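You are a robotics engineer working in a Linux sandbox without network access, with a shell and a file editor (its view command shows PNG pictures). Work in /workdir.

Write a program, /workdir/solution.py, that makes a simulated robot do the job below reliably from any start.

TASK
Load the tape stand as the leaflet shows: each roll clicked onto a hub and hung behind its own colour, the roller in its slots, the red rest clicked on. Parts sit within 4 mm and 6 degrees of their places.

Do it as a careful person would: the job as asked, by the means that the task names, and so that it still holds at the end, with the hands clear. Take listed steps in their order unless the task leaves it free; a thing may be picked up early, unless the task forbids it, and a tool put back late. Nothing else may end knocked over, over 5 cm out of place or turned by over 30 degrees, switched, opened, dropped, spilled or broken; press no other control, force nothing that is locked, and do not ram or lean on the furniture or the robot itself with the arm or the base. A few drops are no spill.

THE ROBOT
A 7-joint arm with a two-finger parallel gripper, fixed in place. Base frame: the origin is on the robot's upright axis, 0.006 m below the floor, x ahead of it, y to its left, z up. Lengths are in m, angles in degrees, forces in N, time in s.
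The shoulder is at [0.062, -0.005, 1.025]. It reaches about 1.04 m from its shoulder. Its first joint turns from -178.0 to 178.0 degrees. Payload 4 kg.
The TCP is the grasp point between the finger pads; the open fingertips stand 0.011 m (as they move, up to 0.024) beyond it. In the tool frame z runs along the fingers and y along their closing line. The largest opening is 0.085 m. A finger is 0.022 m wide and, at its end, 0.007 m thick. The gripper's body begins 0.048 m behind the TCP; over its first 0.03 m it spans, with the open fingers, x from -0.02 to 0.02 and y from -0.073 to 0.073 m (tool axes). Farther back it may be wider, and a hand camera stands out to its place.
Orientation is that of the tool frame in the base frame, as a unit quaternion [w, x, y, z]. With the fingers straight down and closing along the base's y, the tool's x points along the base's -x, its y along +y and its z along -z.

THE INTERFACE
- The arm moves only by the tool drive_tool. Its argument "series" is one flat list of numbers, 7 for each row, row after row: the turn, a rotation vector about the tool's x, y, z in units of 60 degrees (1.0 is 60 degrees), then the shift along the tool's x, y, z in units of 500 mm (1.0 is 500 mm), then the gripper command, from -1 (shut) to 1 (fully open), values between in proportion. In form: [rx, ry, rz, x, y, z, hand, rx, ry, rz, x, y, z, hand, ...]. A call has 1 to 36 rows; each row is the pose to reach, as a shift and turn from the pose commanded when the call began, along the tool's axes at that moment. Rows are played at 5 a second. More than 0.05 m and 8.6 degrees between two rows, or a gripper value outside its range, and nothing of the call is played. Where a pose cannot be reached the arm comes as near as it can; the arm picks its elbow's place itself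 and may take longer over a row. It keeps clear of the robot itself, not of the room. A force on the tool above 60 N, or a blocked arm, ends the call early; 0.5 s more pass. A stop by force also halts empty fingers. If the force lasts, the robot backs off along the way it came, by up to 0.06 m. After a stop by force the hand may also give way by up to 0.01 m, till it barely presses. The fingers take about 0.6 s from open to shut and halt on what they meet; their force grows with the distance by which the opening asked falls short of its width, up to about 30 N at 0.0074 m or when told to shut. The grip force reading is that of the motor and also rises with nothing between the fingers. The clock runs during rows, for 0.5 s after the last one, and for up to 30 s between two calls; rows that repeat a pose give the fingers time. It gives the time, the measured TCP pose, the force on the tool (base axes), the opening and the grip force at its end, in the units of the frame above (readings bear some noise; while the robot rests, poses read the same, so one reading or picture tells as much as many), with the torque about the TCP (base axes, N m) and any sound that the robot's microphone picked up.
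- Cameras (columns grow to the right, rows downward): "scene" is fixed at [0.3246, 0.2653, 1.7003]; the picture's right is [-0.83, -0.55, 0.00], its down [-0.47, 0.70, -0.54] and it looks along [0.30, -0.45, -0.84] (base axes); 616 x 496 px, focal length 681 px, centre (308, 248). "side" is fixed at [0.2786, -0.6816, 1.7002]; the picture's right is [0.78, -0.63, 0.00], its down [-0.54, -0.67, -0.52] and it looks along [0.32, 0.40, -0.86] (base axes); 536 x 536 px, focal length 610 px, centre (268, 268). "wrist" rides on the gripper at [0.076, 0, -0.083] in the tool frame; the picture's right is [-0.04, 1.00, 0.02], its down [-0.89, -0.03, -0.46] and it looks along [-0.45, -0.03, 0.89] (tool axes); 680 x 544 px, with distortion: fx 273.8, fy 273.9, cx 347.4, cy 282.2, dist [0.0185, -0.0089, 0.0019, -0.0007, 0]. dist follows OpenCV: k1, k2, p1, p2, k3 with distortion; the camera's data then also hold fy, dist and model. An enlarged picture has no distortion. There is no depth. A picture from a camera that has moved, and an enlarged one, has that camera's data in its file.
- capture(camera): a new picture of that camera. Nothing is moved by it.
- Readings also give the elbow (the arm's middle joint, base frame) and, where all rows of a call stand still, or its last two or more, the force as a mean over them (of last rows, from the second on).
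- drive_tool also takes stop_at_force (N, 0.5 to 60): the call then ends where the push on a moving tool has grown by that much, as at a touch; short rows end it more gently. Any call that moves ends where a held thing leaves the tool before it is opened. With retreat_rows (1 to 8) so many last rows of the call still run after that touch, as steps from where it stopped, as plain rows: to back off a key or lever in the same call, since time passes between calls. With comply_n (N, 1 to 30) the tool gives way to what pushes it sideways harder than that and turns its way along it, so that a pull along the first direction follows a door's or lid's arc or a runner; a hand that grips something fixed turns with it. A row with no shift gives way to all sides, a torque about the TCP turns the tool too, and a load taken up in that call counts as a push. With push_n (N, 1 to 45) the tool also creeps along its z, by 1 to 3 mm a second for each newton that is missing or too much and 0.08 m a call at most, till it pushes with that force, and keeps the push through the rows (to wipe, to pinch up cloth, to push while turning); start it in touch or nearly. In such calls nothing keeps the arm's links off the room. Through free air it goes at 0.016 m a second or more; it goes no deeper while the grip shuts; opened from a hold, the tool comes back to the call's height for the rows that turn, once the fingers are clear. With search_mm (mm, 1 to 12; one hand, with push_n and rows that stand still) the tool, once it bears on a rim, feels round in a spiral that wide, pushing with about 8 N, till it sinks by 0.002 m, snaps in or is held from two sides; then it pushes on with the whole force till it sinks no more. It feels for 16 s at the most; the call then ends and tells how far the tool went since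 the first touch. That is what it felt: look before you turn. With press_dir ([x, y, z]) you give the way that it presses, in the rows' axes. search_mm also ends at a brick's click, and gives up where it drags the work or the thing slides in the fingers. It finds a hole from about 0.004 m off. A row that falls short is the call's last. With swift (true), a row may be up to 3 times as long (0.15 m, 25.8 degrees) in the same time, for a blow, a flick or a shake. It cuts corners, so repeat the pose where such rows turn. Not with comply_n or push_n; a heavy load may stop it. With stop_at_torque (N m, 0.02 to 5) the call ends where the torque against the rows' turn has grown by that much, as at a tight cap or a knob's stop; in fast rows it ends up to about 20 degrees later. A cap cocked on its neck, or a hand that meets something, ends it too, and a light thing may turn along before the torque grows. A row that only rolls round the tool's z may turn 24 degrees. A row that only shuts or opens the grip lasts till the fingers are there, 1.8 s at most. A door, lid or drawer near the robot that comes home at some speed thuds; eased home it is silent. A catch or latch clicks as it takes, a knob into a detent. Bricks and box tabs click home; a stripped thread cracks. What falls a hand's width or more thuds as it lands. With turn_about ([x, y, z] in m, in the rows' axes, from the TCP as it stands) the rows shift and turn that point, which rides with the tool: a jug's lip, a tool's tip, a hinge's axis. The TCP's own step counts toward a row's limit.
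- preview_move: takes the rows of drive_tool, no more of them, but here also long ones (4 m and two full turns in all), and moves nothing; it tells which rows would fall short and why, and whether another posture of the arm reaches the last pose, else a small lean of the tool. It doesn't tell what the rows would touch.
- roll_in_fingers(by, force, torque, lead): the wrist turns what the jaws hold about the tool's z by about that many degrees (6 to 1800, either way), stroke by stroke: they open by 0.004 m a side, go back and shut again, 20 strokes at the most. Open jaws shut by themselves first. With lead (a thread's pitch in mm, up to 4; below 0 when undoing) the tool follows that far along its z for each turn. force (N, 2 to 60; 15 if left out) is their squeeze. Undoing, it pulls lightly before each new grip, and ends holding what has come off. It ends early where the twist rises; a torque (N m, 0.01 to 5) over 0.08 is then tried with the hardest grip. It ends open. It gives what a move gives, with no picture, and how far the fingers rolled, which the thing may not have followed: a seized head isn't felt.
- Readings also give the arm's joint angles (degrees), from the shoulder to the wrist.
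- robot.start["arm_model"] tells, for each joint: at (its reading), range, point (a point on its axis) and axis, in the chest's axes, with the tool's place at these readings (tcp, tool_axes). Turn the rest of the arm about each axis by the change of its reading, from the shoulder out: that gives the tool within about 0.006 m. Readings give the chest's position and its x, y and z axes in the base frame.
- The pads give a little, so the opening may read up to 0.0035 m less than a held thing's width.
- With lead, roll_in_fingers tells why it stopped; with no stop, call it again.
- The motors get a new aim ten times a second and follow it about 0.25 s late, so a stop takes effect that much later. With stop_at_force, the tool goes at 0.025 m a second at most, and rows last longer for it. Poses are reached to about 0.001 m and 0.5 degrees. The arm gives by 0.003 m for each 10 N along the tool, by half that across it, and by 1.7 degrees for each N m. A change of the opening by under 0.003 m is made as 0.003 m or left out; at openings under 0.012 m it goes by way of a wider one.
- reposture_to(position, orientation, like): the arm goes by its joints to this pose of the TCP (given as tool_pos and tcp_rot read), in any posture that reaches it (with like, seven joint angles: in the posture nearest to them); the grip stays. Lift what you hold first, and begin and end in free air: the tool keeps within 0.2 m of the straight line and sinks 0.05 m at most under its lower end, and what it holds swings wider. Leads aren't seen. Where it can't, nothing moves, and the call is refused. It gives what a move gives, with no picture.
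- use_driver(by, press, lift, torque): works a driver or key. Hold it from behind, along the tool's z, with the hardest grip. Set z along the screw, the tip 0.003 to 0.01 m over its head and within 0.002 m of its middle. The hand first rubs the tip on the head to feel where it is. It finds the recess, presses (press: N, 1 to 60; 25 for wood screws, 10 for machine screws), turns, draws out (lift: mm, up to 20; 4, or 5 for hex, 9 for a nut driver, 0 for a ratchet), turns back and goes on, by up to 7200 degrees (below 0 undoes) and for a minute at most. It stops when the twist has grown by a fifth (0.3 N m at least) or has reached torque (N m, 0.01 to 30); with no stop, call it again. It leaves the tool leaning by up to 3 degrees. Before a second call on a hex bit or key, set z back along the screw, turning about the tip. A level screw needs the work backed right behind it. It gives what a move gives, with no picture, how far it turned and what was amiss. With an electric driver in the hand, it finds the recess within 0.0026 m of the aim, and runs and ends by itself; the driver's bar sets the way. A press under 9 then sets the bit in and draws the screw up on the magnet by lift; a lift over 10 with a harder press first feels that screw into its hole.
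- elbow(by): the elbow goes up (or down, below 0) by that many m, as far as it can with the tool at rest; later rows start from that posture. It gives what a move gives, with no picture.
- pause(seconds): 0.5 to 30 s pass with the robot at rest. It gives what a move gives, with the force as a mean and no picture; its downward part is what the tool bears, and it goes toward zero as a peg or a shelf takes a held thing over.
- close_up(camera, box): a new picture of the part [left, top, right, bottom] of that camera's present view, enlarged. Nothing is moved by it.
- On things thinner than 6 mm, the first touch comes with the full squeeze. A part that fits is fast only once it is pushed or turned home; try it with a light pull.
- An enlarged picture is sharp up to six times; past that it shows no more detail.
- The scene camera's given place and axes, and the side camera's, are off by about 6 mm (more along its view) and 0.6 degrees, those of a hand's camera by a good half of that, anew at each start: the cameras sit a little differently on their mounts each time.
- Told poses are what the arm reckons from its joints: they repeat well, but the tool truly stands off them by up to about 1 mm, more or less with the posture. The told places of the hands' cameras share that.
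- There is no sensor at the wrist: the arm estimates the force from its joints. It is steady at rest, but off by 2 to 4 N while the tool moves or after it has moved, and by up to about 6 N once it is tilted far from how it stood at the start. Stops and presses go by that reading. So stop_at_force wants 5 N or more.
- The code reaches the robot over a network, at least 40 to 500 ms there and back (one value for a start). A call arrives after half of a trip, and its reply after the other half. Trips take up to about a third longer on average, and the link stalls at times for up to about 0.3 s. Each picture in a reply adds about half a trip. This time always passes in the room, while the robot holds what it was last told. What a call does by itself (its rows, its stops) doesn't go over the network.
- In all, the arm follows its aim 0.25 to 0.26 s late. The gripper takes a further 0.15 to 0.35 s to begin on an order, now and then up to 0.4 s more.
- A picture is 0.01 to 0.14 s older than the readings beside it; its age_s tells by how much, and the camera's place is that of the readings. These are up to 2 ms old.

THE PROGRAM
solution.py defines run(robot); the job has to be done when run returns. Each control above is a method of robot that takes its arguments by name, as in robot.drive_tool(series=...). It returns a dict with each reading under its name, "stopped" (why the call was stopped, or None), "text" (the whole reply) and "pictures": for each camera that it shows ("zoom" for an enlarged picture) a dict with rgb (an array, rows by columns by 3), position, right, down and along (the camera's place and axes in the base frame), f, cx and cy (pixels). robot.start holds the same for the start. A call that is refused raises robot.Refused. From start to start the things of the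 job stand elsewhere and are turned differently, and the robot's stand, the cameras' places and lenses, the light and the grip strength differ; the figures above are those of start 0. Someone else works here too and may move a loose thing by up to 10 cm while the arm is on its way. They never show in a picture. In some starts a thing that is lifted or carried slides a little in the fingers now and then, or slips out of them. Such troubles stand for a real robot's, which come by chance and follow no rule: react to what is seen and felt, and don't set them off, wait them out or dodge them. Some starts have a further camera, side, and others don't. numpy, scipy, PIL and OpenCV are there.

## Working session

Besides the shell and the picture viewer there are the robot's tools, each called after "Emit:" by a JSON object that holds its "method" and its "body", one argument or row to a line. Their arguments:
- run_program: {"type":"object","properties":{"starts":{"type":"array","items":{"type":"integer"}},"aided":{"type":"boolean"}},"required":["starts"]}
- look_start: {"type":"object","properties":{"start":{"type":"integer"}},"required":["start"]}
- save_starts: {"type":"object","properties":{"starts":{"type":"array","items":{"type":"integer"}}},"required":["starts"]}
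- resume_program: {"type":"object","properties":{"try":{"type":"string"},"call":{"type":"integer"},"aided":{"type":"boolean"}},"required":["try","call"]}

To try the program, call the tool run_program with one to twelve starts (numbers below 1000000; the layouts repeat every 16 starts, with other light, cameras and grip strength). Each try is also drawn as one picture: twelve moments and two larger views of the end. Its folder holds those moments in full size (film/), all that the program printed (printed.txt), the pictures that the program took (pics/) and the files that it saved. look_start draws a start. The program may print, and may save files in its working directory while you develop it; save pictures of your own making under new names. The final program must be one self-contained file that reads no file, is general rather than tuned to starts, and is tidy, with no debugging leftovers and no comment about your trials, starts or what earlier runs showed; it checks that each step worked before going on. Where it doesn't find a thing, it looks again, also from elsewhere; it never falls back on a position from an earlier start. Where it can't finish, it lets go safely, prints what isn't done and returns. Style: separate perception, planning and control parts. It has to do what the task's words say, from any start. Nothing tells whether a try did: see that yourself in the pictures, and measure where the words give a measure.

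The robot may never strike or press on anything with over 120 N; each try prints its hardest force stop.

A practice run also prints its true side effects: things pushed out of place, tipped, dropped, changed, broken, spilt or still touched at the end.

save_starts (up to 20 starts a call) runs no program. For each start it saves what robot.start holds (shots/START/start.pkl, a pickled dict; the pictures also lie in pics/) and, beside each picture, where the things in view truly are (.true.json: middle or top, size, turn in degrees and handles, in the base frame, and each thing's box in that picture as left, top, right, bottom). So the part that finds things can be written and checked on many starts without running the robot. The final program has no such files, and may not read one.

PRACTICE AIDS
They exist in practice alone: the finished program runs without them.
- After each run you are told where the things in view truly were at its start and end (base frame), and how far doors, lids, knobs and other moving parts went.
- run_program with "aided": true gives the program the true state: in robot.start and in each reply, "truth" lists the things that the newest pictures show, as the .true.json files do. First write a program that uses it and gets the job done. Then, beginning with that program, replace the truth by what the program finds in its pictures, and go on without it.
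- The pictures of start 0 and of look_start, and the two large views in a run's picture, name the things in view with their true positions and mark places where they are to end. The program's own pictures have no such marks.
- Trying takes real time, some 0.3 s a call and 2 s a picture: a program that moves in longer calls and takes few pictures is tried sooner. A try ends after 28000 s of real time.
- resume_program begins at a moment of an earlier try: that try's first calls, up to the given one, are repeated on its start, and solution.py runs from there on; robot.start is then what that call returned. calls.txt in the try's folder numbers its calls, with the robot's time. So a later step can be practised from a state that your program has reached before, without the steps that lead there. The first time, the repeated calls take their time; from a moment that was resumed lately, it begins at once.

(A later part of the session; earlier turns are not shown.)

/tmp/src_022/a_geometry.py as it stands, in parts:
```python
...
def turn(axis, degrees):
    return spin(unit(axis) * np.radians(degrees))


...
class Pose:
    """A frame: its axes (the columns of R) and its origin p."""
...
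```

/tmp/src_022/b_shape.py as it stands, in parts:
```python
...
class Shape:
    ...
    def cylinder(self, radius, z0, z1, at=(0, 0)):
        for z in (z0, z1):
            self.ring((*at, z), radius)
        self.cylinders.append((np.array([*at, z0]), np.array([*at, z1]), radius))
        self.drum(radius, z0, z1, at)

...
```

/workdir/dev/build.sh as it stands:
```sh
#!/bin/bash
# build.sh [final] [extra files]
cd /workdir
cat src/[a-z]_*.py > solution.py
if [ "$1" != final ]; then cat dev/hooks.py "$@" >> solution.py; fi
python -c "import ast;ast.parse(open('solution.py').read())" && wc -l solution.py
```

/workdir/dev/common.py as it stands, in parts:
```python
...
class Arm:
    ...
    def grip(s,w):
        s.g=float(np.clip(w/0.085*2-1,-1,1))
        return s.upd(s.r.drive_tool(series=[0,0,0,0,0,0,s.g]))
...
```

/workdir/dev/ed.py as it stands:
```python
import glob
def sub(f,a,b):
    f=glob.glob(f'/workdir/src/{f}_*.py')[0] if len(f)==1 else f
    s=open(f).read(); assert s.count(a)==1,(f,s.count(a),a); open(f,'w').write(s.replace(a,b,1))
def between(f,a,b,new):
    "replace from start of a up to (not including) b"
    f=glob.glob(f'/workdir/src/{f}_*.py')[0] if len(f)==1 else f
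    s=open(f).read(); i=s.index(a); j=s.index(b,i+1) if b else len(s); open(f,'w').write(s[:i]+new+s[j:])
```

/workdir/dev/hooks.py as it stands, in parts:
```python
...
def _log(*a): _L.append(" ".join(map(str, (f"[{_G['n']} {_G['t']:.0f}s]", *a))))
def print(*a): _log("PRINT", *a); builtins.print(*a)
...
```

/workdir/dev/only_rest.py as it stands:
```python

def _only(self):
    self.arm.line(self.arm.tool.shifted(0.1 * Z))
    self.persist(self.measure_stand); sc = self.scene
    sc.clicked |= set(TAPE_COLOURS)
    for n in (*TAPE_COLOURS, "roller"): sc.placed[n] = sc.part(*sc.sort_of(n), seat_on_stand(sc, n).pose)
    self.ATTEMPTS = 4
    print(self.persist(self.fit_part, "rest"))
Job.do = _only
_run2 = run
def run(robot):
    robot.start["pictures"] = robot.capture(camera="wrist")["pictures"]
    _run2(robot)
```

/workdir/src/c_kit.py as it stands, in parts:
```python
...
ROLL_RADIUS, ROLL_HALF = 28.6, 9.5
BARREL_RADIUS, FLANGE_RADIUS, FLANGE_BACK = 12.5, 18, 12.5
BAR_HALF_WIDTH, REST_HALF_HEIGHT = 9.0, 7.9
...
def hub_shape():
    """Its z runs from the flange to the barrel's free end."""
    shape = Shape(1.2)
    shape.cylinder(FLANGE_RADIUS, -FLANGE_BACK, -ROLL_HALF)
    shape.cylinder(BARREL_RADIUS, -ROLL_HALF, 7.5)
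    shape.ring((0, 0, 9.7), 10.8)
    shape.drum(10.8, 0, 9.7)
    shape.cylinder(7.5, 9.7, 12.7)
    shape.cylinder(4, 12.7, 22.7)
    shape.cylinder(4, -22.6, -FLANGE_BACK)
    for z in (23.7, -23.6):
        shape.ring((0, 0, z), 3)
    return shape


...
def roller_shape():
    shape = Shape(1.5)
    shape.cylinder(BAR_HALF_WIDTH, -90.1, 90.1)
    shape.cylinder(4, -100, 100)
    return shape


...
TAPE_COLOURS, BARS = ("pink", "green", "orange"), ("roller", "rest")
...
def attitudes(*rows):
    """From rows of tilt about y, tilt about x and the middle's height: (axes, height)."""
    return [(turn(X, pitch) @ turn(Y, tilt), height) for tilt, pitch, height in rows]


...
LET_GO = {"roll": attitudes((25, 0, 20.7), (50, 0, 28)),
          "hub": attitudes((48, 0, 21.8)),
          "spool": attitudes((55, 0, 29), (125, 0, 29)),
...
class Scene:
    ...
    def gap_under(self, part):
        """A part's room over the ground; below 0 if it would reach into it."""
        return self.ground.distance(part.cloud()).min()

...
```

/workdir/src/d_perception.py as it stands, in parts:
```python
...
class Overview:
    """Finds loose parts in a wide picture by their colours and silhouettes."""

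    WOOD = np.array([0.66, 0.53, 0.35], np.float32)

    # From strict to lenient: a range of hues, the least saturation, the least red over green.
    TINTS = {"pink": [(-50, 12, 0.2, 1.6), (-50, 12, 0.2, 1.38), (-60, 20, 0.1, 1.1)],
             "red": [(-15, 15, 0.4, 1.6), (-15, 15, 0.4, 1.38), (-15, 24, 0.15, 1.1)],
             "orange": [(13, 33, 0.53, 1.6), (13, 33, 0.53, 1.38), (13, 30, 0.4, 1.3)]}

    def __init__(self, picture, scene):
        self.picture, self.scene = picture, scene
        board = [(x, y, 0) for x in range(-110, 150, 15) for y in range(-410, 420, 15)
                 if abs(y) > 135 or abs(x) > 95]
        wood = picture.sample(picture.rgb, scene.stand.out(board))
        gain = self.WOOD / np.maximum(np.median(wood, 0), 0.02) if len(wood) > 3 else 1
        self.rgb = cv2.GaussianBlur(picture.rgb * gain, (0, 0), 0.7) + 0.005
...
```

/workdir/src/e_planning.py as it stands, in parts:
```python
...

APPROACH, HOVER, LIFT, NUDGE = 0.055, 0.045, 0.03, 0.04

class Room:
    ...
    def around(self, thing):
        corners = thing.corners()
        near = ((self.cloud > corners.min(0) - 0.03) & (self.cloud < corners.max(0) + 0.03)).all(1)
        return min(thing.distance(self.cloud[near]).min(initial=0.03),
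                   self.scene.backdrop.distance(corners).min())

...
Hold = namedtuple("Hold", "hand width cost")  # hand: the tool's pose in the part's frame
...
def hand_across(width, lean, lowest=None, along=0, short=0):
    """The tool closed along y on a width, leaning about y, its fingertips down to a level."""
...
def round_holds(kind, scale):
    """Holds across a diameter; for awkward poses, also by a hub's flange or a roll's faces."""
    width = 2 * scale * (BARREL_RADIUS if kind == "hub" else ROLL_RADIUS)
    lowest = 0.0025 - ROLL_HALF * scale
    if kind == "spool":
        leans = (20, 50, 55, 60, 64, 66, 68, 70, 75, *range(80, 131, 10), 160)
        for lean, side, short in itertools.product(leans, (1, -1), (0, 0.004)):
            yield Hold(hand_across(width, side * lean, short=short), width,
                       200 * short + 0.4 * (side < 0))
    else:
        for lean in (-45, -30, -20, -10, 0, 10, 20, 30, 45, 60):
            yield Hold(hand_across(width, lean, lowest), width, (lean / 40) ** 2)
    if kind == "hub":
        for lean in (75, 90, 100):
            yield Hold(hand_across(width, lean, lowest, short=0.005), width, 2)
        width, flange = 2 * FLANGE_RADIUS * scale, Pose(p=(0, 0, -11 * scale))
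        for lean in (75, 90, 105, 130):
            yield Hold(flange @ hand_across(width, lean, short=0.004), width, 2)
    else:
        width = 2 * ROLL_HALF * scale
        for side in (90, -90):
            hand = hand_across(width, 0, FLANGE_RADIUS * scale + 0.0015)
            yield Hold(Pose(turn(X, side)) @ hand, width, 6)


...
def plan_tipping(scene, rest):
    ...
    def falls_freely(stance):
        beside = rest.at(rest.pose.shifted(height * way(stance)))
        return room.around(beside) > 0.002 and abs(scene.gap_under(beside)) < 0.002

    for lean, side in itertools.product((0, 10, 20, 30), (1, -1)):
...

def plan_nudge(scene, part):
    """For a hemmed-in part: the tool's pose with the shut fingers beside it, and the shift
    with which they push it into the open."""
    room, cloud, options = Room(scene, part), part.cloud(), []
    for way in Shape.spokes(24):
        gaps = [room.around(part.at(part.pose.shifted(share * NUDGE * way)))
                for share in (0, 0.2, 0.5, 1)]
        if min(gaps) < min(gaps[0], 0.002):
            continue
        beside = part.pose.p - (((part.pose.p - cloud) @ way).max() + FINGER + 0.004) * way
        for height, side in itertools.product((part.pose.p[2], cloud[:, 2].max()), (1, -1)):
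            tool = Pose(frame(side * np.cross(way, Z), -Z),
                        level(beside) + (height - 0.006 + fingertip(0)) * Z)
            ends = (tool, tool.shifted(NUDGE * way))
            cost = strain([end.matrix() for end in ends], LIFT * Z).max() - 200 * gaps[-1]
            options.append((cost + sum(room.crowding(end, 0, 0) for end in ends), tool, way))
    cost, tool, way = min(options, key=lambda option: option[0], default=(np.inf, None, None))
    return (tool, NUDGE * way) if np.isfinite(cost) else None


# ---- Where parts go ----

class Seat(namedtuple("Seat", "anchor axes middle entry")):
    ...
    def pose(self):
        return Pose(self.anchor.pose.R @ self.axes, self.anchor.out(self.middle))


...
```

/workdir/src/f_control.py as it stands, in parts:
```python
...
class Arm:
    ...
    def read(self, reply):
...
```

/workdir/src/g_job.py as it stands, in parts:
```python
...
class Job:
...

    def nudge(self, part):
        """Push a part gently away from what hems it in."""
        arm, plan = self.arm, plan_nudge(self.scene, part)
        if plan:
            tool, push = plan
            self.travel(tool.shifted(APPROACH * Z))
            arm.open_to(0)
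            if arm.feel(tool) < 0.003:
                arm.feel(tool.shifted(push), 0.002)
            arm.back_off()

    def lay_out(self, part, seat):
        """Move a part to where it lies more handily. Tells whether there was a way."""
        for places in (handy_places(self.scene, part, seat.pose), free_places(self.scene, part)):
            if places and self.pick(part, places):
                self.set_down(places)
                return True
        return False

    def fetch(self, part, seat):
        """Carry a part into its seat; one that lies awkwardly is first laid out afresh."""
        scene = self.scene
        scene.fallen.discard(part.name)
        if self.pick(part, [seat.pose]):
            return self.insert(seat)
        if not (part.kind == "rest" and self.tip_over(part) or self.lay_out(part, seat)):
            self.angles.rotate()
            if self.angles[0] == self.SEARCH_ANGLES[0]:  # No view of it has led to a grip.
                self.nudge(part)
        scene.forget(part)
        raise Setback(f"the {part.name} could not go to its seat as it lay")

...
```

```bash
cd /workdir/dev && python - <<'E'
from ed import *
sub('e','''        return room.around(beside) > 0.002 and abs(scene.gap_under(beside)) < 0.002
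''','''        on_a_top = abs(rest.pose.y[2]) < 0.01 and abs(scene.gap_under(beside)) < 0.002
        return on_a_top and room.around(beside) > 0.002
''')
s=open('only_rest.py').read().replace('set(TAPE_COLOURS)','{"pink","green"}').replace('(*TAPE_COLOURS, "roller")','("pink","green")').replace('ATTEMPTS = 4','ATTEMPTS = 10').replace('"rest"','"orange"')
open('only_orange.py','w').write(s+'\n_wrap(_g, "plan_nudge", lambda r, *a: _log("nudge", r and r[1] * 1e3))\n')
E
cd ..; dev/build.sh dev/only_orange.py
```

```text
2241 solution.py
```

Emit:
{"method": "resume_program", "body": {
  "try": "028_start12",
  "call": 226,
  "aided": true
}}

```text
start 12: the program ran to its end; ended at 729 s after 123 calls; force stops 0; side effects: none; picture: runs/031_start12/film.png
truly, at the start (base frame, m): tape hub middle [0.653, 0.067, 0.844], turned 18.0 degrees; tape hub middle [0.614, 0.17, 0.847], turned -85.0 degrees; tape hub middle [0.607, 0.251, 0.847], turned -85.0 degrees; guide roller middle [0.652, -0.362, 0.838], turned 5.0 degrees; pink marking tape roll middle [0.733, 0.269, 0.833], turned -19.0 degrees; green marking tape roll middle [0.746, 0.115, 0.833], turned -160.0 degrees; orange marking tape roll middle [0.716, 0.202, 0.833], turned -172.0 degrees; red tape rest middle [0.773, -0.408, 0.831], turned 44.0 degrees
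truly, at the end (base frame, m): tape hub middle [0.655, 0.035, 0.837], turned 52.0 degrees; tape hub middle [0.722, -0.086, 0.877], turned 5.0 degrees; tape hub middle [0.717, -0.025, 0.877], turned -175.0 degrees; guide roller middle [0.652, -0.362, 0.838], turned 5.0 degrees; pink marking tape roll middle [0.717, -0.025, 0.877], turned 5.0 degrees; green marking tape roll middle [0.722, -0.086, 0.877], turned 5.0 degrees; orange marking tape roll middle [0.716, 0.202, 0.833], turned -172.0 degrees; red tape rest middle [0.773, -0.408, 0.831], turned 44.0 degrees; tape stand base middle [0.681, -0.09, 0.855], turned -85.0 degrees; tape stand parts board middle [0.695, -0.088, 0.824], turned -85.0 degrees; tape stand leaflet middle [0.96, -0.149, 0.955], turned -86.0 degrees
Trying again: the hub could not go to its seat as it lay.
Trying again: the hub could not go to its seat as it lay.
Trying again: the hub could not go to its seat as it lay.
Trying again: the hub could not go to its seat as it lay.
Trying again: the hub could not go to its seat as it lay.
Trying again: the hub could not go to its seat as it lay.
Trying again: the hub could not go to its seat as it lay.
Trying again: the hub could not go to its seat as it lay.
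Trying again: the hub could not go to its seat as it lay.
Trying again: the hub could not go to its seat as it lay.
False
```

```bash
cd /workdir && d=$(ls -d runs/* | tail -1); echo $d; grep -E "OK.*hub|nudge|feel|Trying" $d/log.txt | cut -c1-150 | head -24
```

```text
runs/031_start12
[27 433s] identify OK 5 sup 0.85 hub/ [-21.4 124.4  14.1] tilt 107.5 hd -28.2 ERR [0.  1.1 1.9] Ttilt 108 cpu 0.2
[28 433s] PRINT Trying again: the hub could not go to its seat as it lay.
[33 450s] identify OK 5 sup 0.84 hub/ [-21.4 124.4  14. ] tilt 107.4 hd -28.2 ERR [0.  1.2 1.7] Ttilt 108 cpu 0.2
[34 450s] PRINT Trying again: the hub could not go to its seat as it lay.
[41 474s] identify OK 5 sup 0.62 hub/ [-22.5 122.4  16.7] tilt 107.8 hd -28.2 ERR [-0.8 -0.9  4.5] Ttilt 108 cpu 1.9
[42 474s] nudge [38.6 10.4  0. ]
[48 506s] feel [-0.2 -0.2 -0.7] 0.36deg F [ 2.1  0.9 -3. ]
[49 510s] feel [-0.6  1.4  3.6] 0.17deg F [0.2 1.5 2.8]
[50 512s] PRINT Trying again: the hub could not go to its seat as it lay.
[56 521s] identify OK 5 sup 0.81 hub/ [-19.3 124.2  15.3] tilt 107.5 hd -29.6 ERR [-0.8  0.1  3. ] Ttilt 108 cpu 0.2
[57 521s] PRINT Trying again: the hub could not go to its seat as it lay.
[62 541s] identify OK 5 sup 0.85 hub/ [-19.  124.5  13.9] tilt 107.3 hd -29.5 ERR [-0.5  0.5  1.6] Ttilt 108 cpu 0.2
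[63 541s] PRINT Trying again: the hub could not go to its seat as it lay.
[70 565s] identify OK 5 sup 0.61 hub/ [-19.7 122.5  16.7] tilt 107.8 hd -29.6 ERR [-1.  -1.6  4.5] Ttilt 108 cpu 2.0
[71 565s] nudge [38.6 10.4  0. ]
[77 596s] feel [-0.4  0.3  0.2] 0.26deg F [ 0.4  0.4 -2.6]
[78 601s] feel [-3.4  0.3  2.7] 0.37deg F [ 0.3 -0.2 -4.4]
[79 603s] PRINT Trying again: the hub could not go to its seat as it lay.
[85 611s] identify OK 5 sup 0.83 hub/ [-17.9 127.4  13.7] tilt 107.3 hd -36.5 ERR [-0.7  0.5  1.4] Ttilt 107 cpu 0.2
[86 611s] PRINT Trying again: the hub could not go to its seat as it lay.
[100 652s] identify OK 5 sup 0.83 hub/ [-18.  127.4  13.7] tilt 107.3 hd -36.4 ERR [-0.8  0.4  1.4] Ttilt 107 cpu 0.2
[101 652s] PRINT Trying again: the hub could not go to its seat as it lay.
[106 673s] identify OK 5 sup 0.80 hub/ [-18.3 126.   15.6] tilt 107.5 hd -36.4 ERR [-1.  -1.   3.3] Ttilt 107 cpu 1.6
[107 673s] nudge [38.6 10.4  0. ]
```

```bash
cd /workdir/dev && export OMP_NUM_THREADS=1; python - <<'E'
from ed import *
between('e','def plan_nudge(','# ---- Where parts go','')
sub('e','APPROACH, HOVER, LIFT, NUDGE = 0.055, 0.045, 0.03, 0.04','APPROACH, HOVER, LIFT = 0.055, 0.045, 0.03')
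between('g','    def nudge(','    def lay_out(','')
sub('g','''            if self.angles[0] == self.SEARCH_ANGLES[0]:  # No view of it has led to a grip.
                self.nudge(part)
''','')
sub('e','''"""Holds across a diameter; for awkward poses, also by a hub's flange or a roll's faces."""''','''"""Holds across a diameter. An awkward hub may also be held by its flange or its axle,
    and an awkward roll by its faces."""''')
sub('e','''            yield Hold(flange @ hand_across(width, lean, short=0.004), width, 2)
''','''            yield Hold(flange @ hand_across(width, lean, short=0.004), width, 2)
        width = 2 * AXLE_RADIUS * scale
        for lean in (50, 72, 90):
            hand = hand_across(width, lean, FLANGE_BACK * scale + 0.0015, short=0.004)
            yield Hold(Pose(turn(Y, 180)) @ hand, width, 3)
''')
sub('c','BARREL_RADIUS, FLANGE_RADIUS, FLANGE_BACK = 12.5, 18, 12.5','AXLE_RADIUS, BARREL_RADIUS, FLANGE_RADIUS, FLANGE_BACK = 4, 12.5, 18, 12.5')
sub('c','shape.cylinder(4, 12.7, 22.7)','shape.cylinder(AXLE_RADIUS, 12.7, 22.7)')
sub('c','shape.cylinder(4, -22.6, -FLANGE_BACK)','shape.cylinder(AXLE_RADIUS, -22.6, -FLANGE_BACK)')
sub('c','shape.cylinder(4, -100, 100)','shape.cylinder(AXLE_RADIUS, -100, 100)')
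sub('c','"hub": attitudes((48, 0, 21.8)),','"hub": attitudes((108, 0, 13.6)),')
s=open('only_orange.py').read(); open('only_orange.py','w').write(s[:s.index('\n_wrap(_g, "plan_nudge"')])
E
cd ..; dev/build.sh dev/only_orange.py
```

```text
2211 solution.py
```

Emit:
{"method": "resume_program", "body": {
  "try": "028_start12",
  "call": 226,
  "aided": true
}}

```text
start 12: the program ran to its end; ended at 683 s after 166 calls; force stops 0; side effects: none; picture: runs/032_start12/film.png
truly, at the start (base frame, m): tape hub middle [0.653, 0.067, 0.844], turned 18.0 degrees; tape hub middle [0.614, 0.17, 0.847], turned -85.0 degrees; tape hub middle [0.607, 0.251, 0.847], turned -85.0 degrees; guide roller middle [0.652, -0.362, 0.838], turned 5.0 degrees; pink marking tape roll middle [0.733, 0.269, 0.833], turned -19.0 degrees; green marking tape roll middle [0.746, 0.115, 0.833], turned -160.0 degrees; orange marking tape roll middle [0.716, 0.202, 0.833], turned -172.0 degrees; red tape rest middle [0.773, -0.408, 0.831], turned 44.0 degrees
truly, at the end (base frame, m): tape hub middle [0.728, -0.147, 0.877], turned 5.0 degrees; tape hub middle [0.722, -0.086, 0.877], turned 5.0 degrees; tape hub middle [0.717, -0.025, 0.877], turned -175.0 degrees; guide roller middle [0.652, -0.362, 0.838], turned 5.0 degrees; pink marking tape roll middle [0.717, -0.025, 0.877], turned 5.0 degrees; green marking tape roll middle [0.722, -0.086, 0.877], turned 5.0 degrees; orange marking tape roll middle [0.728, -0.147, 0.877], turned -175.0 degrees; red tape rest middle [0.773, -0.408, 0.831], turned 44.0 degrees; tape stand base middle [0.681, -0.09, 0.855], turned -85.0 degrees; tape stand parts board middle [0.695, -0.088, 0.824], turned -85.0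 degrees; tape stand leaflet middle [0.96, -0.149, 0.955], turned -86.0 degrees
Trying again: the hub could not go to its seat as it lay.
Trying again: the hub could not go to its seat as it lay.
True
```

```bash
cd /workdir && d=$(ls -d runs/* | tail -1); echo $d; grep -E "OK.*hub|load.*hub|closed|plan_grip cost.*open (1|2)|Trying" $d/log.txt | cut -c1-150 | head -18
```

```text
runs/032_start12
[27 433s] identify OK 5 sup 0.82 hub/ [-21.4 124.6  13.7] tilt 107.5 hd -28.2 ERR [0.2 1.1 1.2] Ttilt 108 cpu 0.2
[28 433s] plan_grip cost 0.3 tilt 22 camhd 157 hold [ 14.3   0.  -37.2] open 22 skew 0 q [ 11.  34.   0. 101.  27.  29. 124.] cpu 0.1
[33 450s] identify OK 1 sup 0.91 hub/ [-22.4 125.1  13.6] tilt 107.7 hd -28.6 ERR [-0.8  1.5  1.1] Ttilt 108 cpu 0.2
[39 459s] closed 7.8 F [ 0.7 -0.8 -2.9]
[44 467s] load sup 0.76 slid [ 0.1 -0.6 -0.8] 2.4deg hub/ [ 27.6 152.3  60.2] tilt 107.4 hd -92.6 ERR [-0.5  2.2  1.7] Ttilt 107 w 7.8 cpu 2.6
[48 478s] PRINT Trying again: the hub could not go to its seat as it lay.
[54 486s] identify OK 12 sup 0.81 hub/ [ 26.3 151.1  13.7] tilt 107.4 hd -86.5 ERR [-0.6  0.9  1.1] Ttilt 107 cpu 0.2
[60 510s] identify OK 1 sup 0.88 hub/ [ 26.3 150.3  13.7] tilt 107.4 hd -86.6 ERR [-0.6  0.1  1.1] Ttilt 107 cpu 0.2
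[66 520s] closed 23.7 F [ 0.2  0.6 -2.6]
[72 530s] load sup 0.82 slid [ 0.3  0.2 -0.4] 0.0deg hub/ [ 27.9 152.7  65.6] tilt 35.8 hd -45.1 ERR [-1.2  1.6  2. ] Ttilt 36 w 23.7 cpu 0.3
[76 538s] PRINT Trying again: the hub could not go to its seat as it lay.
[83 550s] identify OK 12 sup 0.83 hub/ [-14.6 184.8  19.8] tilt 36.4 hd -32.4 ERR [-0.5  0.7  0.2] Ttilt 36 cpu 0.2
[88 570s] identify OK 1 sup 0.91 hub/ [-14.4 184.3  19.8] tilt 36.3 hd -32.3 ERR [-0.2  0.2  0.2] Ttilt 36 cpu 0.2
[94 579s] closed 23.7 F [ 0.3  1.9 -2.3]
[99 586s] load sup 0.89 slid [ 0.2  0.5 -0. ] 0.4deg hub/ [-72.  353.8  68.6] tilt 0.4 hd -79.9 ERR [-1.1 -0.3  1.1] Ttilt 1 w 23.7 cpu 0.3
[107 596s] load sup 0.87 slid [ 0.5 -0.1  0.4] 0.2deg hub/ [-43.5 345.4  24. ] tilt 0.4 hd -136.8 ERR [-0.9 -0.   1.5] Ttilt 0 w 23.7 cpu 0.3
[119 613s] closed 54.4 F [ 1.9  1.8 -2.6]
[148 656s] closed 54.0 F [ 0.2  2.  -7.2]
```

```bash
cd /workdir && cat dev/build.sh && dev/build.sh final && wc -l solution.py src/*.py && awk 'length>100 {print FILENAME": "FNR}' solution.py; python -m pyflakes solution.py 2>&1 | head; grep -n -i -E "truth|open\(|pickle|trial|start [0-9]|debug|TODO" solution.py | head -20
```

```text
#!/bin/bash
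# build.sh [final] [extra files]
cd /workdir
cat src/[a-z]_*.py > solution.py
if [ "$1" != final ]; then cat dev/hooks.py "$@" >> solution.py; fi
python -c "import ast;ast.parse(open('solution.py').read())" && wc -l solution.py
2105 solution.py
  2105 solution.py
   113 src/a_geometry.py
   133 src/b_shape.py
   269 src/c_kit.py
   638 src/d_perception.py
   391 src/e_planning.py
   162 src/f_control.py
   399 src/g_job.py
  4210 total
python3.13: No module named pyflakes
```

```bash
cd /workdir && cat > /tmp/unused.py <<'EOF'
import ast,collections,re
src=open('solution.py').read()
t=ast.parse(src)
names=collections.Counter(re.findall(r'[A-Za-z_][A-Za-z_0-9]*',src))
for n in ast.walk(t):
    if isinstance(n,(ast.FunctionDef,ast.ClassDef)) and names[n.name]<2: print('unused def',n.name)
for n in t.body:
    if isinstance(n,ast.Assign):
        for x in ast.walk(n.targets[0]):
            if isinstance(x,ast.Name) and names[x.id]<2: print('unused const',x.id)
    if isinstance(n,(ast.Import,ast.ImportFrom)):
        for a in n.names:
            nm=a.asname or a.name
            if names[nm]<2: print('unused import',nm)
for f in ast.walk(t):
    if isinstance(f,ast.FunctionDef):
        st=set();ld=set()
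        for x in ast.walk(f):
            if isinstance(x,ast.Name):
                (st if isinstance(x.ctx,ast.Store) else ld).add(x.id)
        for a in f.args.args: st.add(a.arg)
        for s in st-ld-{'_','self'}: print('unused local',f.name,s)
EOF
python /tmp/unused.py; cat src/g_job.py
```

```text
unused def run
unused def __matmul__


# ======================================================================================
# The job
# ======================================================================================

class Job:
    ROUNDS, ATTEMPTS, PATIENCE = 3, 10, 4000  # The patience is in seconds.
    SMALLEST_SCALE = 0.85 * MM

    # The distance, twist and slant of the views in which the stand is measured.
    STAND_VIEWS = [(0.25, 0, 15), (0.22, 75, 30), (0.18, 0, 0), (0.22, -75, 30),
                   (0.24, 45, 20), (0.24, -45, 20)]

    # Spots over which to look for parts, in the stand's frame, and the twists and slants.
    SPOTS = [(10, 270), (0, -310), (0, 0), (-220, 230), (-220, -230), (0, 480), (0, -480)]
    SEARCH_ANGLES = [(0, 0), (70, 25), (-70, 25)]

    def __init__(self, robot):
        self.robot = robot
        self.arm = Arm(robot)
        self.camera = Camera(robot, self.arm)
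        self.scene = None
        self.deadline = self.arm.time + self.PATIENCE
        self.lookouts = deque(itertools.product((0, -30, 30), (30, 45, 12)))
        self.angles = deque(self.SEARCH_ANGLES)

    # ---- Getting about ----

    def travel(self, goal):
        arm = self.arm
        distance, degrees = arm.tool.gap(goal)
        if distance > 0.012 or degrees > 6:
            route = plan_route(self.scene, arm.tool, goal, arm.load)
            if route is None:
                raise Setback("there is no clear way for the hand")
            above = tool_for(route[0])
            if length(above.p - arm.tool.p) > 0.003 and not arm.line(above):
                raise Setback("the hand is caught")
            for joints in route[1:]:
                arm.swing_to(joints)
        if not arm.line(goal, rest=2) or length(goal.p - arm.tool.p) > 0.01:
            raise Setback("the hand did not get to its place")

    def view(self, point, distance, twist=0, slant=0):
        tool = plan_view(self.scene, self.camera.bracket, point, distance, twist, slant)
        if tool:
            self.travel(tool)
            self.arm.open_to(FULL_OPENING)
        return tool is not None

    # ---- Looking ----

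    def sight_stand(self):
        for yaw, tilt in self.lookouts:
            lookout = Pose(turn(Y, -tilt) @ DOWN, (0.42, 0, 1.14)).turned(turn(Z, yaw), SHOULDER)
            self.arm.swing_to(joints_for(lookout.matrix())[0])
            self.arm.line(lookout, rest=2)
            for guess, *_ in stand_guesses(self.camera.take(), self.SMALLEST_SCALE):
                picture = self.camera.take(guess.corners(), 0.04)
                stand = find_stand(picture, self.SMALLEST_SCALE)
                if stand:
                    return picture, fit(stand, picture, CLOSE).thing
        raise Setback("the stand is not in sight")

    def measure_stand(self):
        """Find the stand's pose and size, and the camera's error, from several sides."""
        self.camera.correction = Pose()
        sightings = [self.sight_stand()]
        self.scene = Scene(sightings[0][1], read_label(sightings))
        for how in self.STAND_VIEWS:
            stand = self.scene.stand
            if len(sightings) == 5 or not self.view(stand.out((0, 0, 30)), *how):
                continue
            picture = self.camera.take(stand.corners(), 0.06 if len(sightings) == 1 else 0.01)
            seen, support = fit(find_stand(picture, stand.scale) or stand, picture, CLOSE)
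            stand, correction, disagreement = calibrate(sightings + [(picture, seen)])
            if support > CONVINCING and disagreement < 3 and 0.6 < stand.scale / MM < 1.4:
                sightings.append((picture, seen))
                self.scene, self.camera.correction = Scene(stand, read_label(sightings)), correction
        if len(sightings) < 4 or not self.scene.bay_colours:
            self.lookouts.rotate(-1)
            raise Setback("the views of the stand do not agree")

    def survey(self, sought):
        """Note the parts in view whose places are not known, and forget those that have
        gone. A sought part that has been handled before may lie on top of other things."""
        scene, wide = self.scene, self.camera.take()
        overview = Overview(wide, scene)

        def in_view(part):
            return wide.shows(part.cloud(), scene.things(part)).mean() > 0.5

        for part in scene.loose:
            if in_view(part) and fit(part, wide, UPRIGHT, scene.things(part)).support < 0.4:
                scene.forget(part)
        for name in (*TAPE_COLOURS, "hub", *BARS):
            if scene.missing(name) <= 0:
                continue
            hints = scene.hints.get(name, []) if name == sought else []
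            sightings = overview.find(*scene.sort_of(name), bool(hints))
            tries = scene.missing(name) + (3 if name == sought else 0)
            for guesses in sightings[:tries] + [[hint] for hint in hints if in_view(hint)]:
                if scene.missing(name) > 0:
                    part = identify(guesses, self.camera.take(guesses[0].corners(), 0.02), scene)
                    if part:
                        scene.note(part)

    def find(self, name):
        """The loose parts of a name. Looks over the bench if none is known."""
        scene = self.scene
        spots = [scene.stand.out((x, y, 0)) for x, y in self.SPOTS]
        last = np.r_[scene.last_seen.get(name, spots[name in BARS])[:2], spots[0][2]]
        spots = [last] + sorted((spot for spot in spots if length(spot - last) > 0.05),
                                key=lambda spot: length(spot - last))
        views = [(last, 0.28, *how) for how in self.angles]
        views += [(spot, 0.3, *how) for how in self.angles for spot in spots[1:]]
        while not scene.named(name):
            if not views:
                raise Setback(f"the {name} is not in sight")
            if self.view(*views.pop(0)):
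                self.survey(name)
        return scene.named(name)

    def look_at_load(self):
        """Measure how the load sits in the fingers. Tells whether it was seen."""
        arm, expected = self.arm, self.arm.held()
        picture = self.camera.take(expected.corners(), 0.02)
        seen = find_load(expected, arm.tool, picture, self.scene.things())
        if seen:
            arm.load = seen.at(arm.tool.inverse() @ seen.pose)
        return seen is not None

    def look_at_seat(self, seat):
        """The seat as it is seen from here, which cancels the arm's own errors."""
        scene, anchor = self.scene, seat.anchor
        others = [thing for thing in scene.things(anchor) if thing is not anchor]
        seen = best_fit([anchor], self.camera.take(anchor.corners()), (UPRIGHT,),
                        others + [self.arm.held()])
        if seen.support < CONFIRMING:
            scene.forget(anchor)
            raise Setback("the seat is not where it was")
        return seat._replace(anchor=seen.thing)

    def is_in_place(self, part):
        """Whether a picture shows a part at its pose."""
        others = [thing for thing in self.scene.things(part) if thing.name != part.name]
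        seen = best_fit([part], self.camera.take(part.corners()), (UPRIGHT, CLOSE), others,
                        doubt=lambda seen: seen.pose.p[2] < part.pose.p[2] - 0.0035)
        return seen.support > CONFIRMING and is_near(seen.thing, part, 0.0038, 5)

    # ---- Handling ----

    def pick(self, part, targets):
        """Take a part so that it can go to one of some poses. Tells whether there was a way."""
        arm, scene, pivot = self.arm, self.scene, part.pose.p
        for _ in range(6):
            grip = plan_grip(scene, part, targets)
            if grip is None:
                return False
            self.travel(grip.tool.shifted(-APPROACH * grip.tool.z))
            arm.open_to(max(grip.opening, 0.05))
            scene.forget(part)
            planned = part
            part = identify(swivelled(part, pivot), self.camera.take(part.corners(), 0.02), scene)
            if part is None:
                raise Setback(f"the {planned.name} is not where it was")
            if not is_near(part, planned, 0.005, 4):
                continue
            tool = motion(planned, part) @ grip.tool
            scene.hints[part.name] = [part, part.at(targets[0])]
            arm.open_to(grip.opening)
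            arm.align(tool.shifted(-0.035 * tool.z))
            if arm.feel(tool, 0.005) < 0.003:
                arm.open_to(0)
            if not grip.skew and -0.0045 < arm.opening - grip.hold.width < 0.003:
                arm.load = part.at(grip.hold.hand.inverse())
                arm.line(tool.shifted(LIFT * Z), 0.005)
                return True
            self.release(grip)
            if not grip.skew:
                break
            part, pivot = part.at(tool @ grip.hold.hand.inverse()), tool.out(PADS)
        raise Setback(f"the fingers did not get hold of the {part.name}")

    def hover(self, targets, aside=0.0, near=None):
        """Bring the load over one of some poses, and see how it sits in the fingers there.
        Gives the stance that would put it there, and whether the load was seen."""
        arm, seen = self.arm, False
        for look in range(4):
            stance = plan_placing(self.scene, arm.load, arm.opening, targets, near)
            if stance is None or look and near.gap(stance.tool)[1] < 5:
                break
            near = stance.tool
            self.travel(near.shifted(HOVER * Z - aside * unit(level(near.x))))
            seen = self.look_at_load()
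        return stance, seen

    def insert(self, seat):
        """Lower the load into its seat. Gives the stance and the force before the touch."""
        arm, tool, clicks = self.arm, None, self.arm.clicks
        for _ in range(5):
            if not all(self.hover([seat.pose], 0 if seat.anchor.shape is STAND else 0.03, tool)):
                break
            goal = self.look_at_seat(seat).pose
            stance = plan_placing(self.scene, arm.load, arm.opening, [goal], arm.tool)
            if stance is None:
                break
            tool = stance.tool
            arm.line(tool.shifted(HOVER * Z))
            entry = tool.shifted((seat.entry * seat.anchor.scale + 0.004) * Z)
            if arm.feel(entry, 0.005) < 0.003:
                arm.align(entry)
                unloaded = arm.force
                arm.feel(tool, 0.002)
                engaged = arm.load.at(goal.shifted(0.0015 * Z))
                if arm.clicks > clicks or (self.look_at_load()
                                           and is_near(arm.held(), engaged, 0.0038, 4)):
                    return stance, unloaded
            arm.line(tool.shifted(HOVER * Z), 0.008)
        raise Setback(f"the {arm.load.name} does not go into its seat as it is held")

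    def release(self, stance):
        self.arm.open_to(stance.opening)
        self.arm.back_off()

    def set_down(self, places=None):
        """Lay the load on a free part of the board, by touch."""
        arm, scene = self.arm, self.scene
        places = places or free_places(scene, arm.held())
        if not places:
            raise Setback(f"there is no free place for the {arm.load.name}")
        planned = plan_placing(scene, arm.load, arm.opening, places)
        stance, seen = self.hover(places)
        if stance is None:
            stance, seen = planned or plan_letting_go(arm.load, arm.opening, places[0].p), False
        self.travel(stance.tool.shifted(HOVER * Z))
        arm.feel(stance.tool.shifted(-(0.001 if seen else 0.01) * Z))
        scene.last_seen[arm.load.name] = arm.held().pose.p
        self.release(stance)

    def tip_over(self, rest):
        """Roll the rest from its side onto its face. Tells whether there was a way."""
        arm, plan = self.arm, plan_tipping(self.scene, rest)
        if plan:
            tool, arc = plan
            self.travel(tool.shifted(LIFT * Z))
            arm.open_to(0)
            arm.align(tool.shifted(0.008 * Z))
            arm.feel(tool.shifted(-0.008 * Z), 0.001)
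            for shift in (-0.003 * Z, *np.diff(arc, axis=0)):
                arm.play(shift)
            arm.back_off()
        return plan is not None

    def lay_out(self, part, seat):
        """Move a part to where it lies more handily. Tells whether there was a way."""
        for places in (handy_places(self.scene, part, seat.pose), free_places(self.scene, part)):
            if places and self.pick(part, places):
                self.set_down(places)
                return True
        return False

    def fetch(self, part, seat):
        """Carry a part into its seat; one that lies awkwardly is first laid out afresh."""
        scene = self.scene
        scene.fallen.discard(part.name)
        if self.pick(part, [seat.pose]):
            return self.insert(seat)
        if not (part.kind == "rest" and self.tip_over(part) or self.lay_out(part, seat)):
            self.angles.rotate()
        scene.forget(part)
        raise Setback(f"the {part.name} could not go to its seat as it lay")

    def click_on(self, part, seat):
        """Put a part on its seat, unless it lies there, and press it till it clicks."""
        arm, clicks, seated = self.arm, self.arm.clicks, part.at(seat.pose)
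        try:
            if part.name in self.scene.fallen or not is_near(part, seated, 0.005, 6):
                stance, unloaded = self.fetch(part, seat)
                if arm.clicks == clicks and length(level(arm.tool.out(PADS) - seat.pose.p)) < 0.03:
                    arm.press(unloaded, 32, 0.005)
                self.release(stance)
            if arm.clicks == clicks:
                self.tamp(seated)
        finally:
            self.scene.forget(part)
            if arm.clicks > clicks:
                self.scene.clicked.add(part.name)
        if arm.clicks == clicks:
            raise Setback(f"the {part.name} did not click")

    def tamp(self, part):
        """Press a part home with the fingertips."""
        arm = self.arm
        self.scene.note(part)
        stance = plan_tamping(self.scene, part)
        if stance:
            self.travel(stance.tool.shifted(LIFT * Z))
            arm.open_to(stance.opening)
            unloaded, clicks = arm.force, arm.clicks
            arm.feel(stance.tool, 0.002)
            if arm.clicks == clicks:
                arm.press(unloaded, 50, 0.009)
            arm.back_off()

    # ---- The steps ----

    def ready_hub(self, roll):
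        """A bare hub that stands in a socket; stray hubs are put into sockets first."""
        scene = self.scene
        hubs = self.find("hub")
        seated = [hub for hub in hubs if scene.socket_under(hub) and angle(hub.pose.z, Z) < 8]
        for hub in (hub for hub in hubs if hub not in seated):
            room = Room(scene, hub)
            seat = max((seat_in_socket(socket) for socket in scene.sockets[::-1]),
                       key=lambda seat: room.around(hub.at(seat.pose.shifted(0.02 * Z))))
            self.release(self.fetch(hub, seat)[0])
            if not self.is_in_place(hub.at(seat.pose)):
                raise Setback("the hub does not stand in its socket")
            seated.append(hub.at(seat.pose))
            scene.note(seated[-1])
        hub = max(seated, key=lambda hub: (length(hub.pose.p - roll.pose.p) < 0.01, hub.pose.p[1]))
        return hub.at(seat_in_socket(scene.socket_under(hub)).pose)

    def mount_roll(self, colour):
        hub = self.ready_hub(self.find(colour)[0])
        self.click_on(self.find(colour)[0], seat_on_hub(hub))
        self.scene.forget(hub)
        self.scene.note(self.scene.part("spool", colour, hub.pose))

    def fit_part(self, name):
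        """Put one part in its place on the stand."""
        scene, seat = self.scene, seat_on_stand(self.scene, name)
        if name in TAPE_COLOURS and name not in scene.clicked:
            self.mount_roll(name)
        part = self.find(name)[0]
        seated = part.at(seat.pose)
        there = is_near(part, seated, 0.004, 5)
        if name == "rest":
            if name not in scene.clicked or not there:
                self.click_on(part, seat)
        elif name in scene.fallen or not there:
            self.release(self.fetch(part, seat)[0])
        scene.forget(part)
        scene.last_seen[name] = seat.pose.p
        if not self.is_in_place(seated):
            raise Setback(f"the {name} does not sit in its place")
        scene.placed[name] = seated

    def inspect(self):
        """Look at the loaded stand from above, and strike off what is out of place."""
        scene = self.scene
        self.view(scene.stand.out((0, 0, 45)), 0.25, slant=10)
        for name, part in list(scene.placed.items()):
            if not self.is_in_place(part):
                del scene.placed[name]

    def persist(self, step, *arguments):
        """Try a step till it works. Tells whether it did."""
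        for _ in range(self.ATTEMPTS):
            try:
                if self.arm.load:
                    self.set_down()
                step(*arguments)
                return True
            except (Setback, self.robot.Refused) as setback:
                print(f"Trying again: {setback}.")
                if isinstance(setback, Dropped):
                    self.scene.fallen.add(setback.part.name)
                    self.scene.last_seen[setback.part.name] = setback.part.pose.p
            if self.arm.time > self.deadline:
                break
        return False

    def do(self):
        """Each round measures the stand afresh, loads what is missing and inspects it all."""
        names, clicked, done = (*TAPE_COLOURS, *BARS), set(), []
        for _ in range(self.ROUNDS):
            if len(done) == len(names) or not self.persist(self.measure_stand):
                break
            scene = self.scene
            scene.clicked = clicked
            for name in done:
                scene.placed[name] = scene.part(*scene.sort_of(name),
                                                seat_on_stand(scene, name).pose)
            for name in (*scene.bay_colours, *BARS):
                if name not in done and not self.persist(self.fit_part, name):
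                    break
            self.persist(self.inspect)
            done = list(scene.placed)
        if self.arm.load:
            self.arm.lower_and_let_go()
        missing = [name for name in names if name not in done]
        print(f"Not done: {', '.join(missing)}." if missing else "The tape stand is loaded.")


def run(robot):
    Job(robot).do()
```

```bash
cd /workdir && sed -n 1,40p solution.py; cat src/f_control.py
```

```text
"""Load the tape stand: rolls clicked onto hubs and hung, the roller slotted, the rest clicked on.

The file has five parts: geometry, the shapes of the kit and the hand, perception,
planning and control. The job itself is at the end.
"""
import itertools
import re
from collections import deque, namedtuple
from functools import cached_property, lru_cache

import cv2
import numpy as np
from scipy.optimize import least_squares
from scipy.spatial import ConvexHull
from scipy.spatial.transform import Rotation

# ======================================================================================
# Geometry
# ======================================================================================

X, Y, Z = np.eye(3)
MM = 0.001


def unit(v):
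    v = np.asarray(v, float)
    return v / np.maximum(np.linalg.norm(v, axis=-1, keepdims=True), 1e-12)


def length(v):
    return float(np.linalg.norm(v))


def spin(rotvec):
    """Rotation matrix of a rotation vector in radians."""
    return cv2.Rodrigues(np.array(rotvec, float))[0]


def turn(axis, degrees):
    return spin(unit(axis) * np.radians(degrees))


# ======================================================================================
# Control
# ======================================================================================

class Setback(Exception):
    """A step did not work; the job looks again and retries it."""


class Dropped(Setback):
    def __init__(self, part):
        super().__init__(f"the {part.name} slipped out of the fingers")
        self.part = part


class Arm:
    """Moves the arm and the gripper, and keeps their latest readings."""

    TOUCH_FORCE = 7

    def __init__(self, robot):
        self.robot = robot
        self.command = 1.0
        self.load = None  # The held part, with its pose in the tool frame.
        self.clicks = 0
        self.read(robot.start)

    def read(self, reply):
        w, *xyz = reply["tcp_rot"]
        self.tool = Pose(Rotation.from_quat([*xyz, w]).as_matrix(), reply["tool_pos"])
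        self.joints = np.array(reply["joint angles"], float)
        self.force = np.array(reply["contact_force"], float)
        self.opening = float(np.clip(reply["grip_width"], 0, FULL_OPENING))
        self.time, self.stopped = reply["t"], reply.get("stopped")
        self.listen(reply)
        self.lost_hold = "left the tool" in (self.stopped or "")
        if self.load and (self.lost_hold or self.opening < 0.004):
            part, self.load = self.held(), None
            raise Dropped(part)

    def listen(self, reply):
        self.clicks += bool(re.search(r"heard:.*(snap|click)", reply.get("text", "")))

    def held(self):
        """The load where it is now."""
        return self.load.at(self.tool @ self.load.pose)

    def play(self, shift, degrees=(0, 0, 0), rows=1, rest=0, **options):
        """Shift (base axes) and turn (tool axes) the tool in even rows, then rest for some."""
        row = np.r_[np.asarray(degrees) / 60, self.tool.R.T @ shift / 0.5]
        shares = np.minimum(np.arange(1, rows + rest + 1) / rows, 1)
        series = np.c_[np.outer(shares, row), np.full(len(shares), self.command)]
        self.read(self.robot.drive_tool(series=series.ravel().tolist(), **options))

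    def line(self, goal, step=0.02, rest=0, **options):
        """Go straight to a pose. Tells whether the way was free."""
        for _ in range(8):
            distance, degrees = self.tool.gap(goal)
            rows = 1 + int(max(distance / step, degrees / 6))
            share = min(rows, 32) / rows
            self.play(share * (goal.p - self.tool.p), share * turn_of(self.tool.R.T @ goal.R),
                      min(rows, 32), rest, **options)
            if (self.stopped or share == 1) and not self.lost_hold:
                break
        return not self.stopped

    def align(self, goal):
        """Go straight to a pose nearby, and correct what the arm misses it by."""
        for _ in range(3):
            distance, degrees = self.tool.gap(goal)
            if distance > 0.0003 or degrees > 0.15:
                self.line(goal, 0.012, rest=2)

    def feel(self, goal, step=0.003):
        """Go slowly to a pose, or up to a touch. Tells how far from it the tool is then."""
        self.line(goal, step, stop_at_force=self.TOUCH_FORCE)
        return length(goal.p - self.tool.p)

    def reposture(self, joints):
        """Go by the joints to a posture in one move. Tells whether the robot found a way."""
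        goal = tool_for(joints)
        *xyz, w = Rotation.from_matrix(goal.R).as_quat().tolist()
        try:
            self.read(self.robot.reposture_to(position=goal.p.tolist(), orientation=[w, *xyz],
                                              like=joints.tolist()))
        except self.robot.Refused:
            return False
        if self.stopped:
            raise Setback(f"the arm was stopped on its way: {self.stopped}")
        return True

    def swing_to(self, joints):
        """Go by the joints to a posture, in legs short enough to keep to the planned way."""
        for _ in range(12):
            way = joints - self.joints
            leg = 1 / (1 + abs(way).max() // 70)
            for share in (leg, leg / 2, min(2 * leg, 1)):
                if self.reposture(self.joints + share * way):
                    if share == 1:
                        return
                    break
            else:
                self.line(tool_for(self.joints + leg / 6 * way))
        raise Setback("the arm found no way to its next posture")

    def open_to(self, opening):
        command = float(np.clip(2 * opening / FULL_OPENING - 1, -1, 1))
        if command != self.command:
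            self.command, self.load = command, None
            self.play(np.zeros(3))

    def back_off(self):
        self.line(self.tool.shifted(-APPROACH * self.tool.z), 0.012, rest=1)

    def lower_and_let_go(self):
        """Lower the load where it is till it touches something, and leave it there."""
        self.load = None
        self.feel(self.tool.shifted(-0.4 * Z), 0.005)
        self.open_to(self.opening + 0.02)
        self.back_off()

    def press(self, unloaded, limit, travel):
        """Push down harder and harder, giving way sideways, till there is a click, the
        force reaches a limit or the tool has gone too far. Tells whether it clicked."""
        start, clicks, pushed = self.tool.p, self.clicks, np.zeros(3)
        for _ in range(20):
            force = self.force - unloaded
            if self.clicks > clicks or force[2] > limit or start[2] - self.tool.p[2] > travel:
                break
            shift = 0.00015 * level(force) - 0.0025 * Z
            self.play(shift, rest=1)
            pushed = np.zeros(3) if self.stopped else pushed + shift
        self.play(self.tool.p - start - pushed, rows=4, rest=1)
        return self.clicks > clicks


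class Camera:
    """Takes pictures with the hand camera."""

    def __init__(self, robot, arm):
        self.robot, self.arm = robot, arm
        self.lens = robot.start["pictures"]["wrist"]
        self.bracket = arm.tool.inverse() @ told_camera(self.lens)
        self.correction = Pose()

    def take(self, points=None, margin=0.015):
        """A picture of all that is in view, or an enlarged one round some points."""
        size = np.array(np.shape(self.lens["rgb"])[1::-1])
        low, high = np.zeros(2), size
        if points is not None:
            local = (self.arm.tool @ self.bracket @ self.correction).into(points)
            zoom = self.lens["f"] / np.maximum(local[:, 2:], 0.03)
            pixels = local[:, :2] * zoom + (self.lens["cx"], self.lens["cy"])
            low = np.clip((pixels - margin * zoom).min(0), 0, size)
            high = np.clip((pixels + margin * zoom).max(0), 0, size)
            half = np.maximum(high - low, max(size[0] / 6, (high - low).max() / 2)) / 2
            middle = np.clip((low + high) / 2, half, size - half)
            low, high = middle - half, middle + half
        reply = self.robot.close_up(camera="wrist", box=[int(v) for v in (*low, *high)])
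        self.arm.listen(reply)
        return Picture(reply["pictures"]["zoom"], self.bracket, self.correction, self.arm.opening)
```

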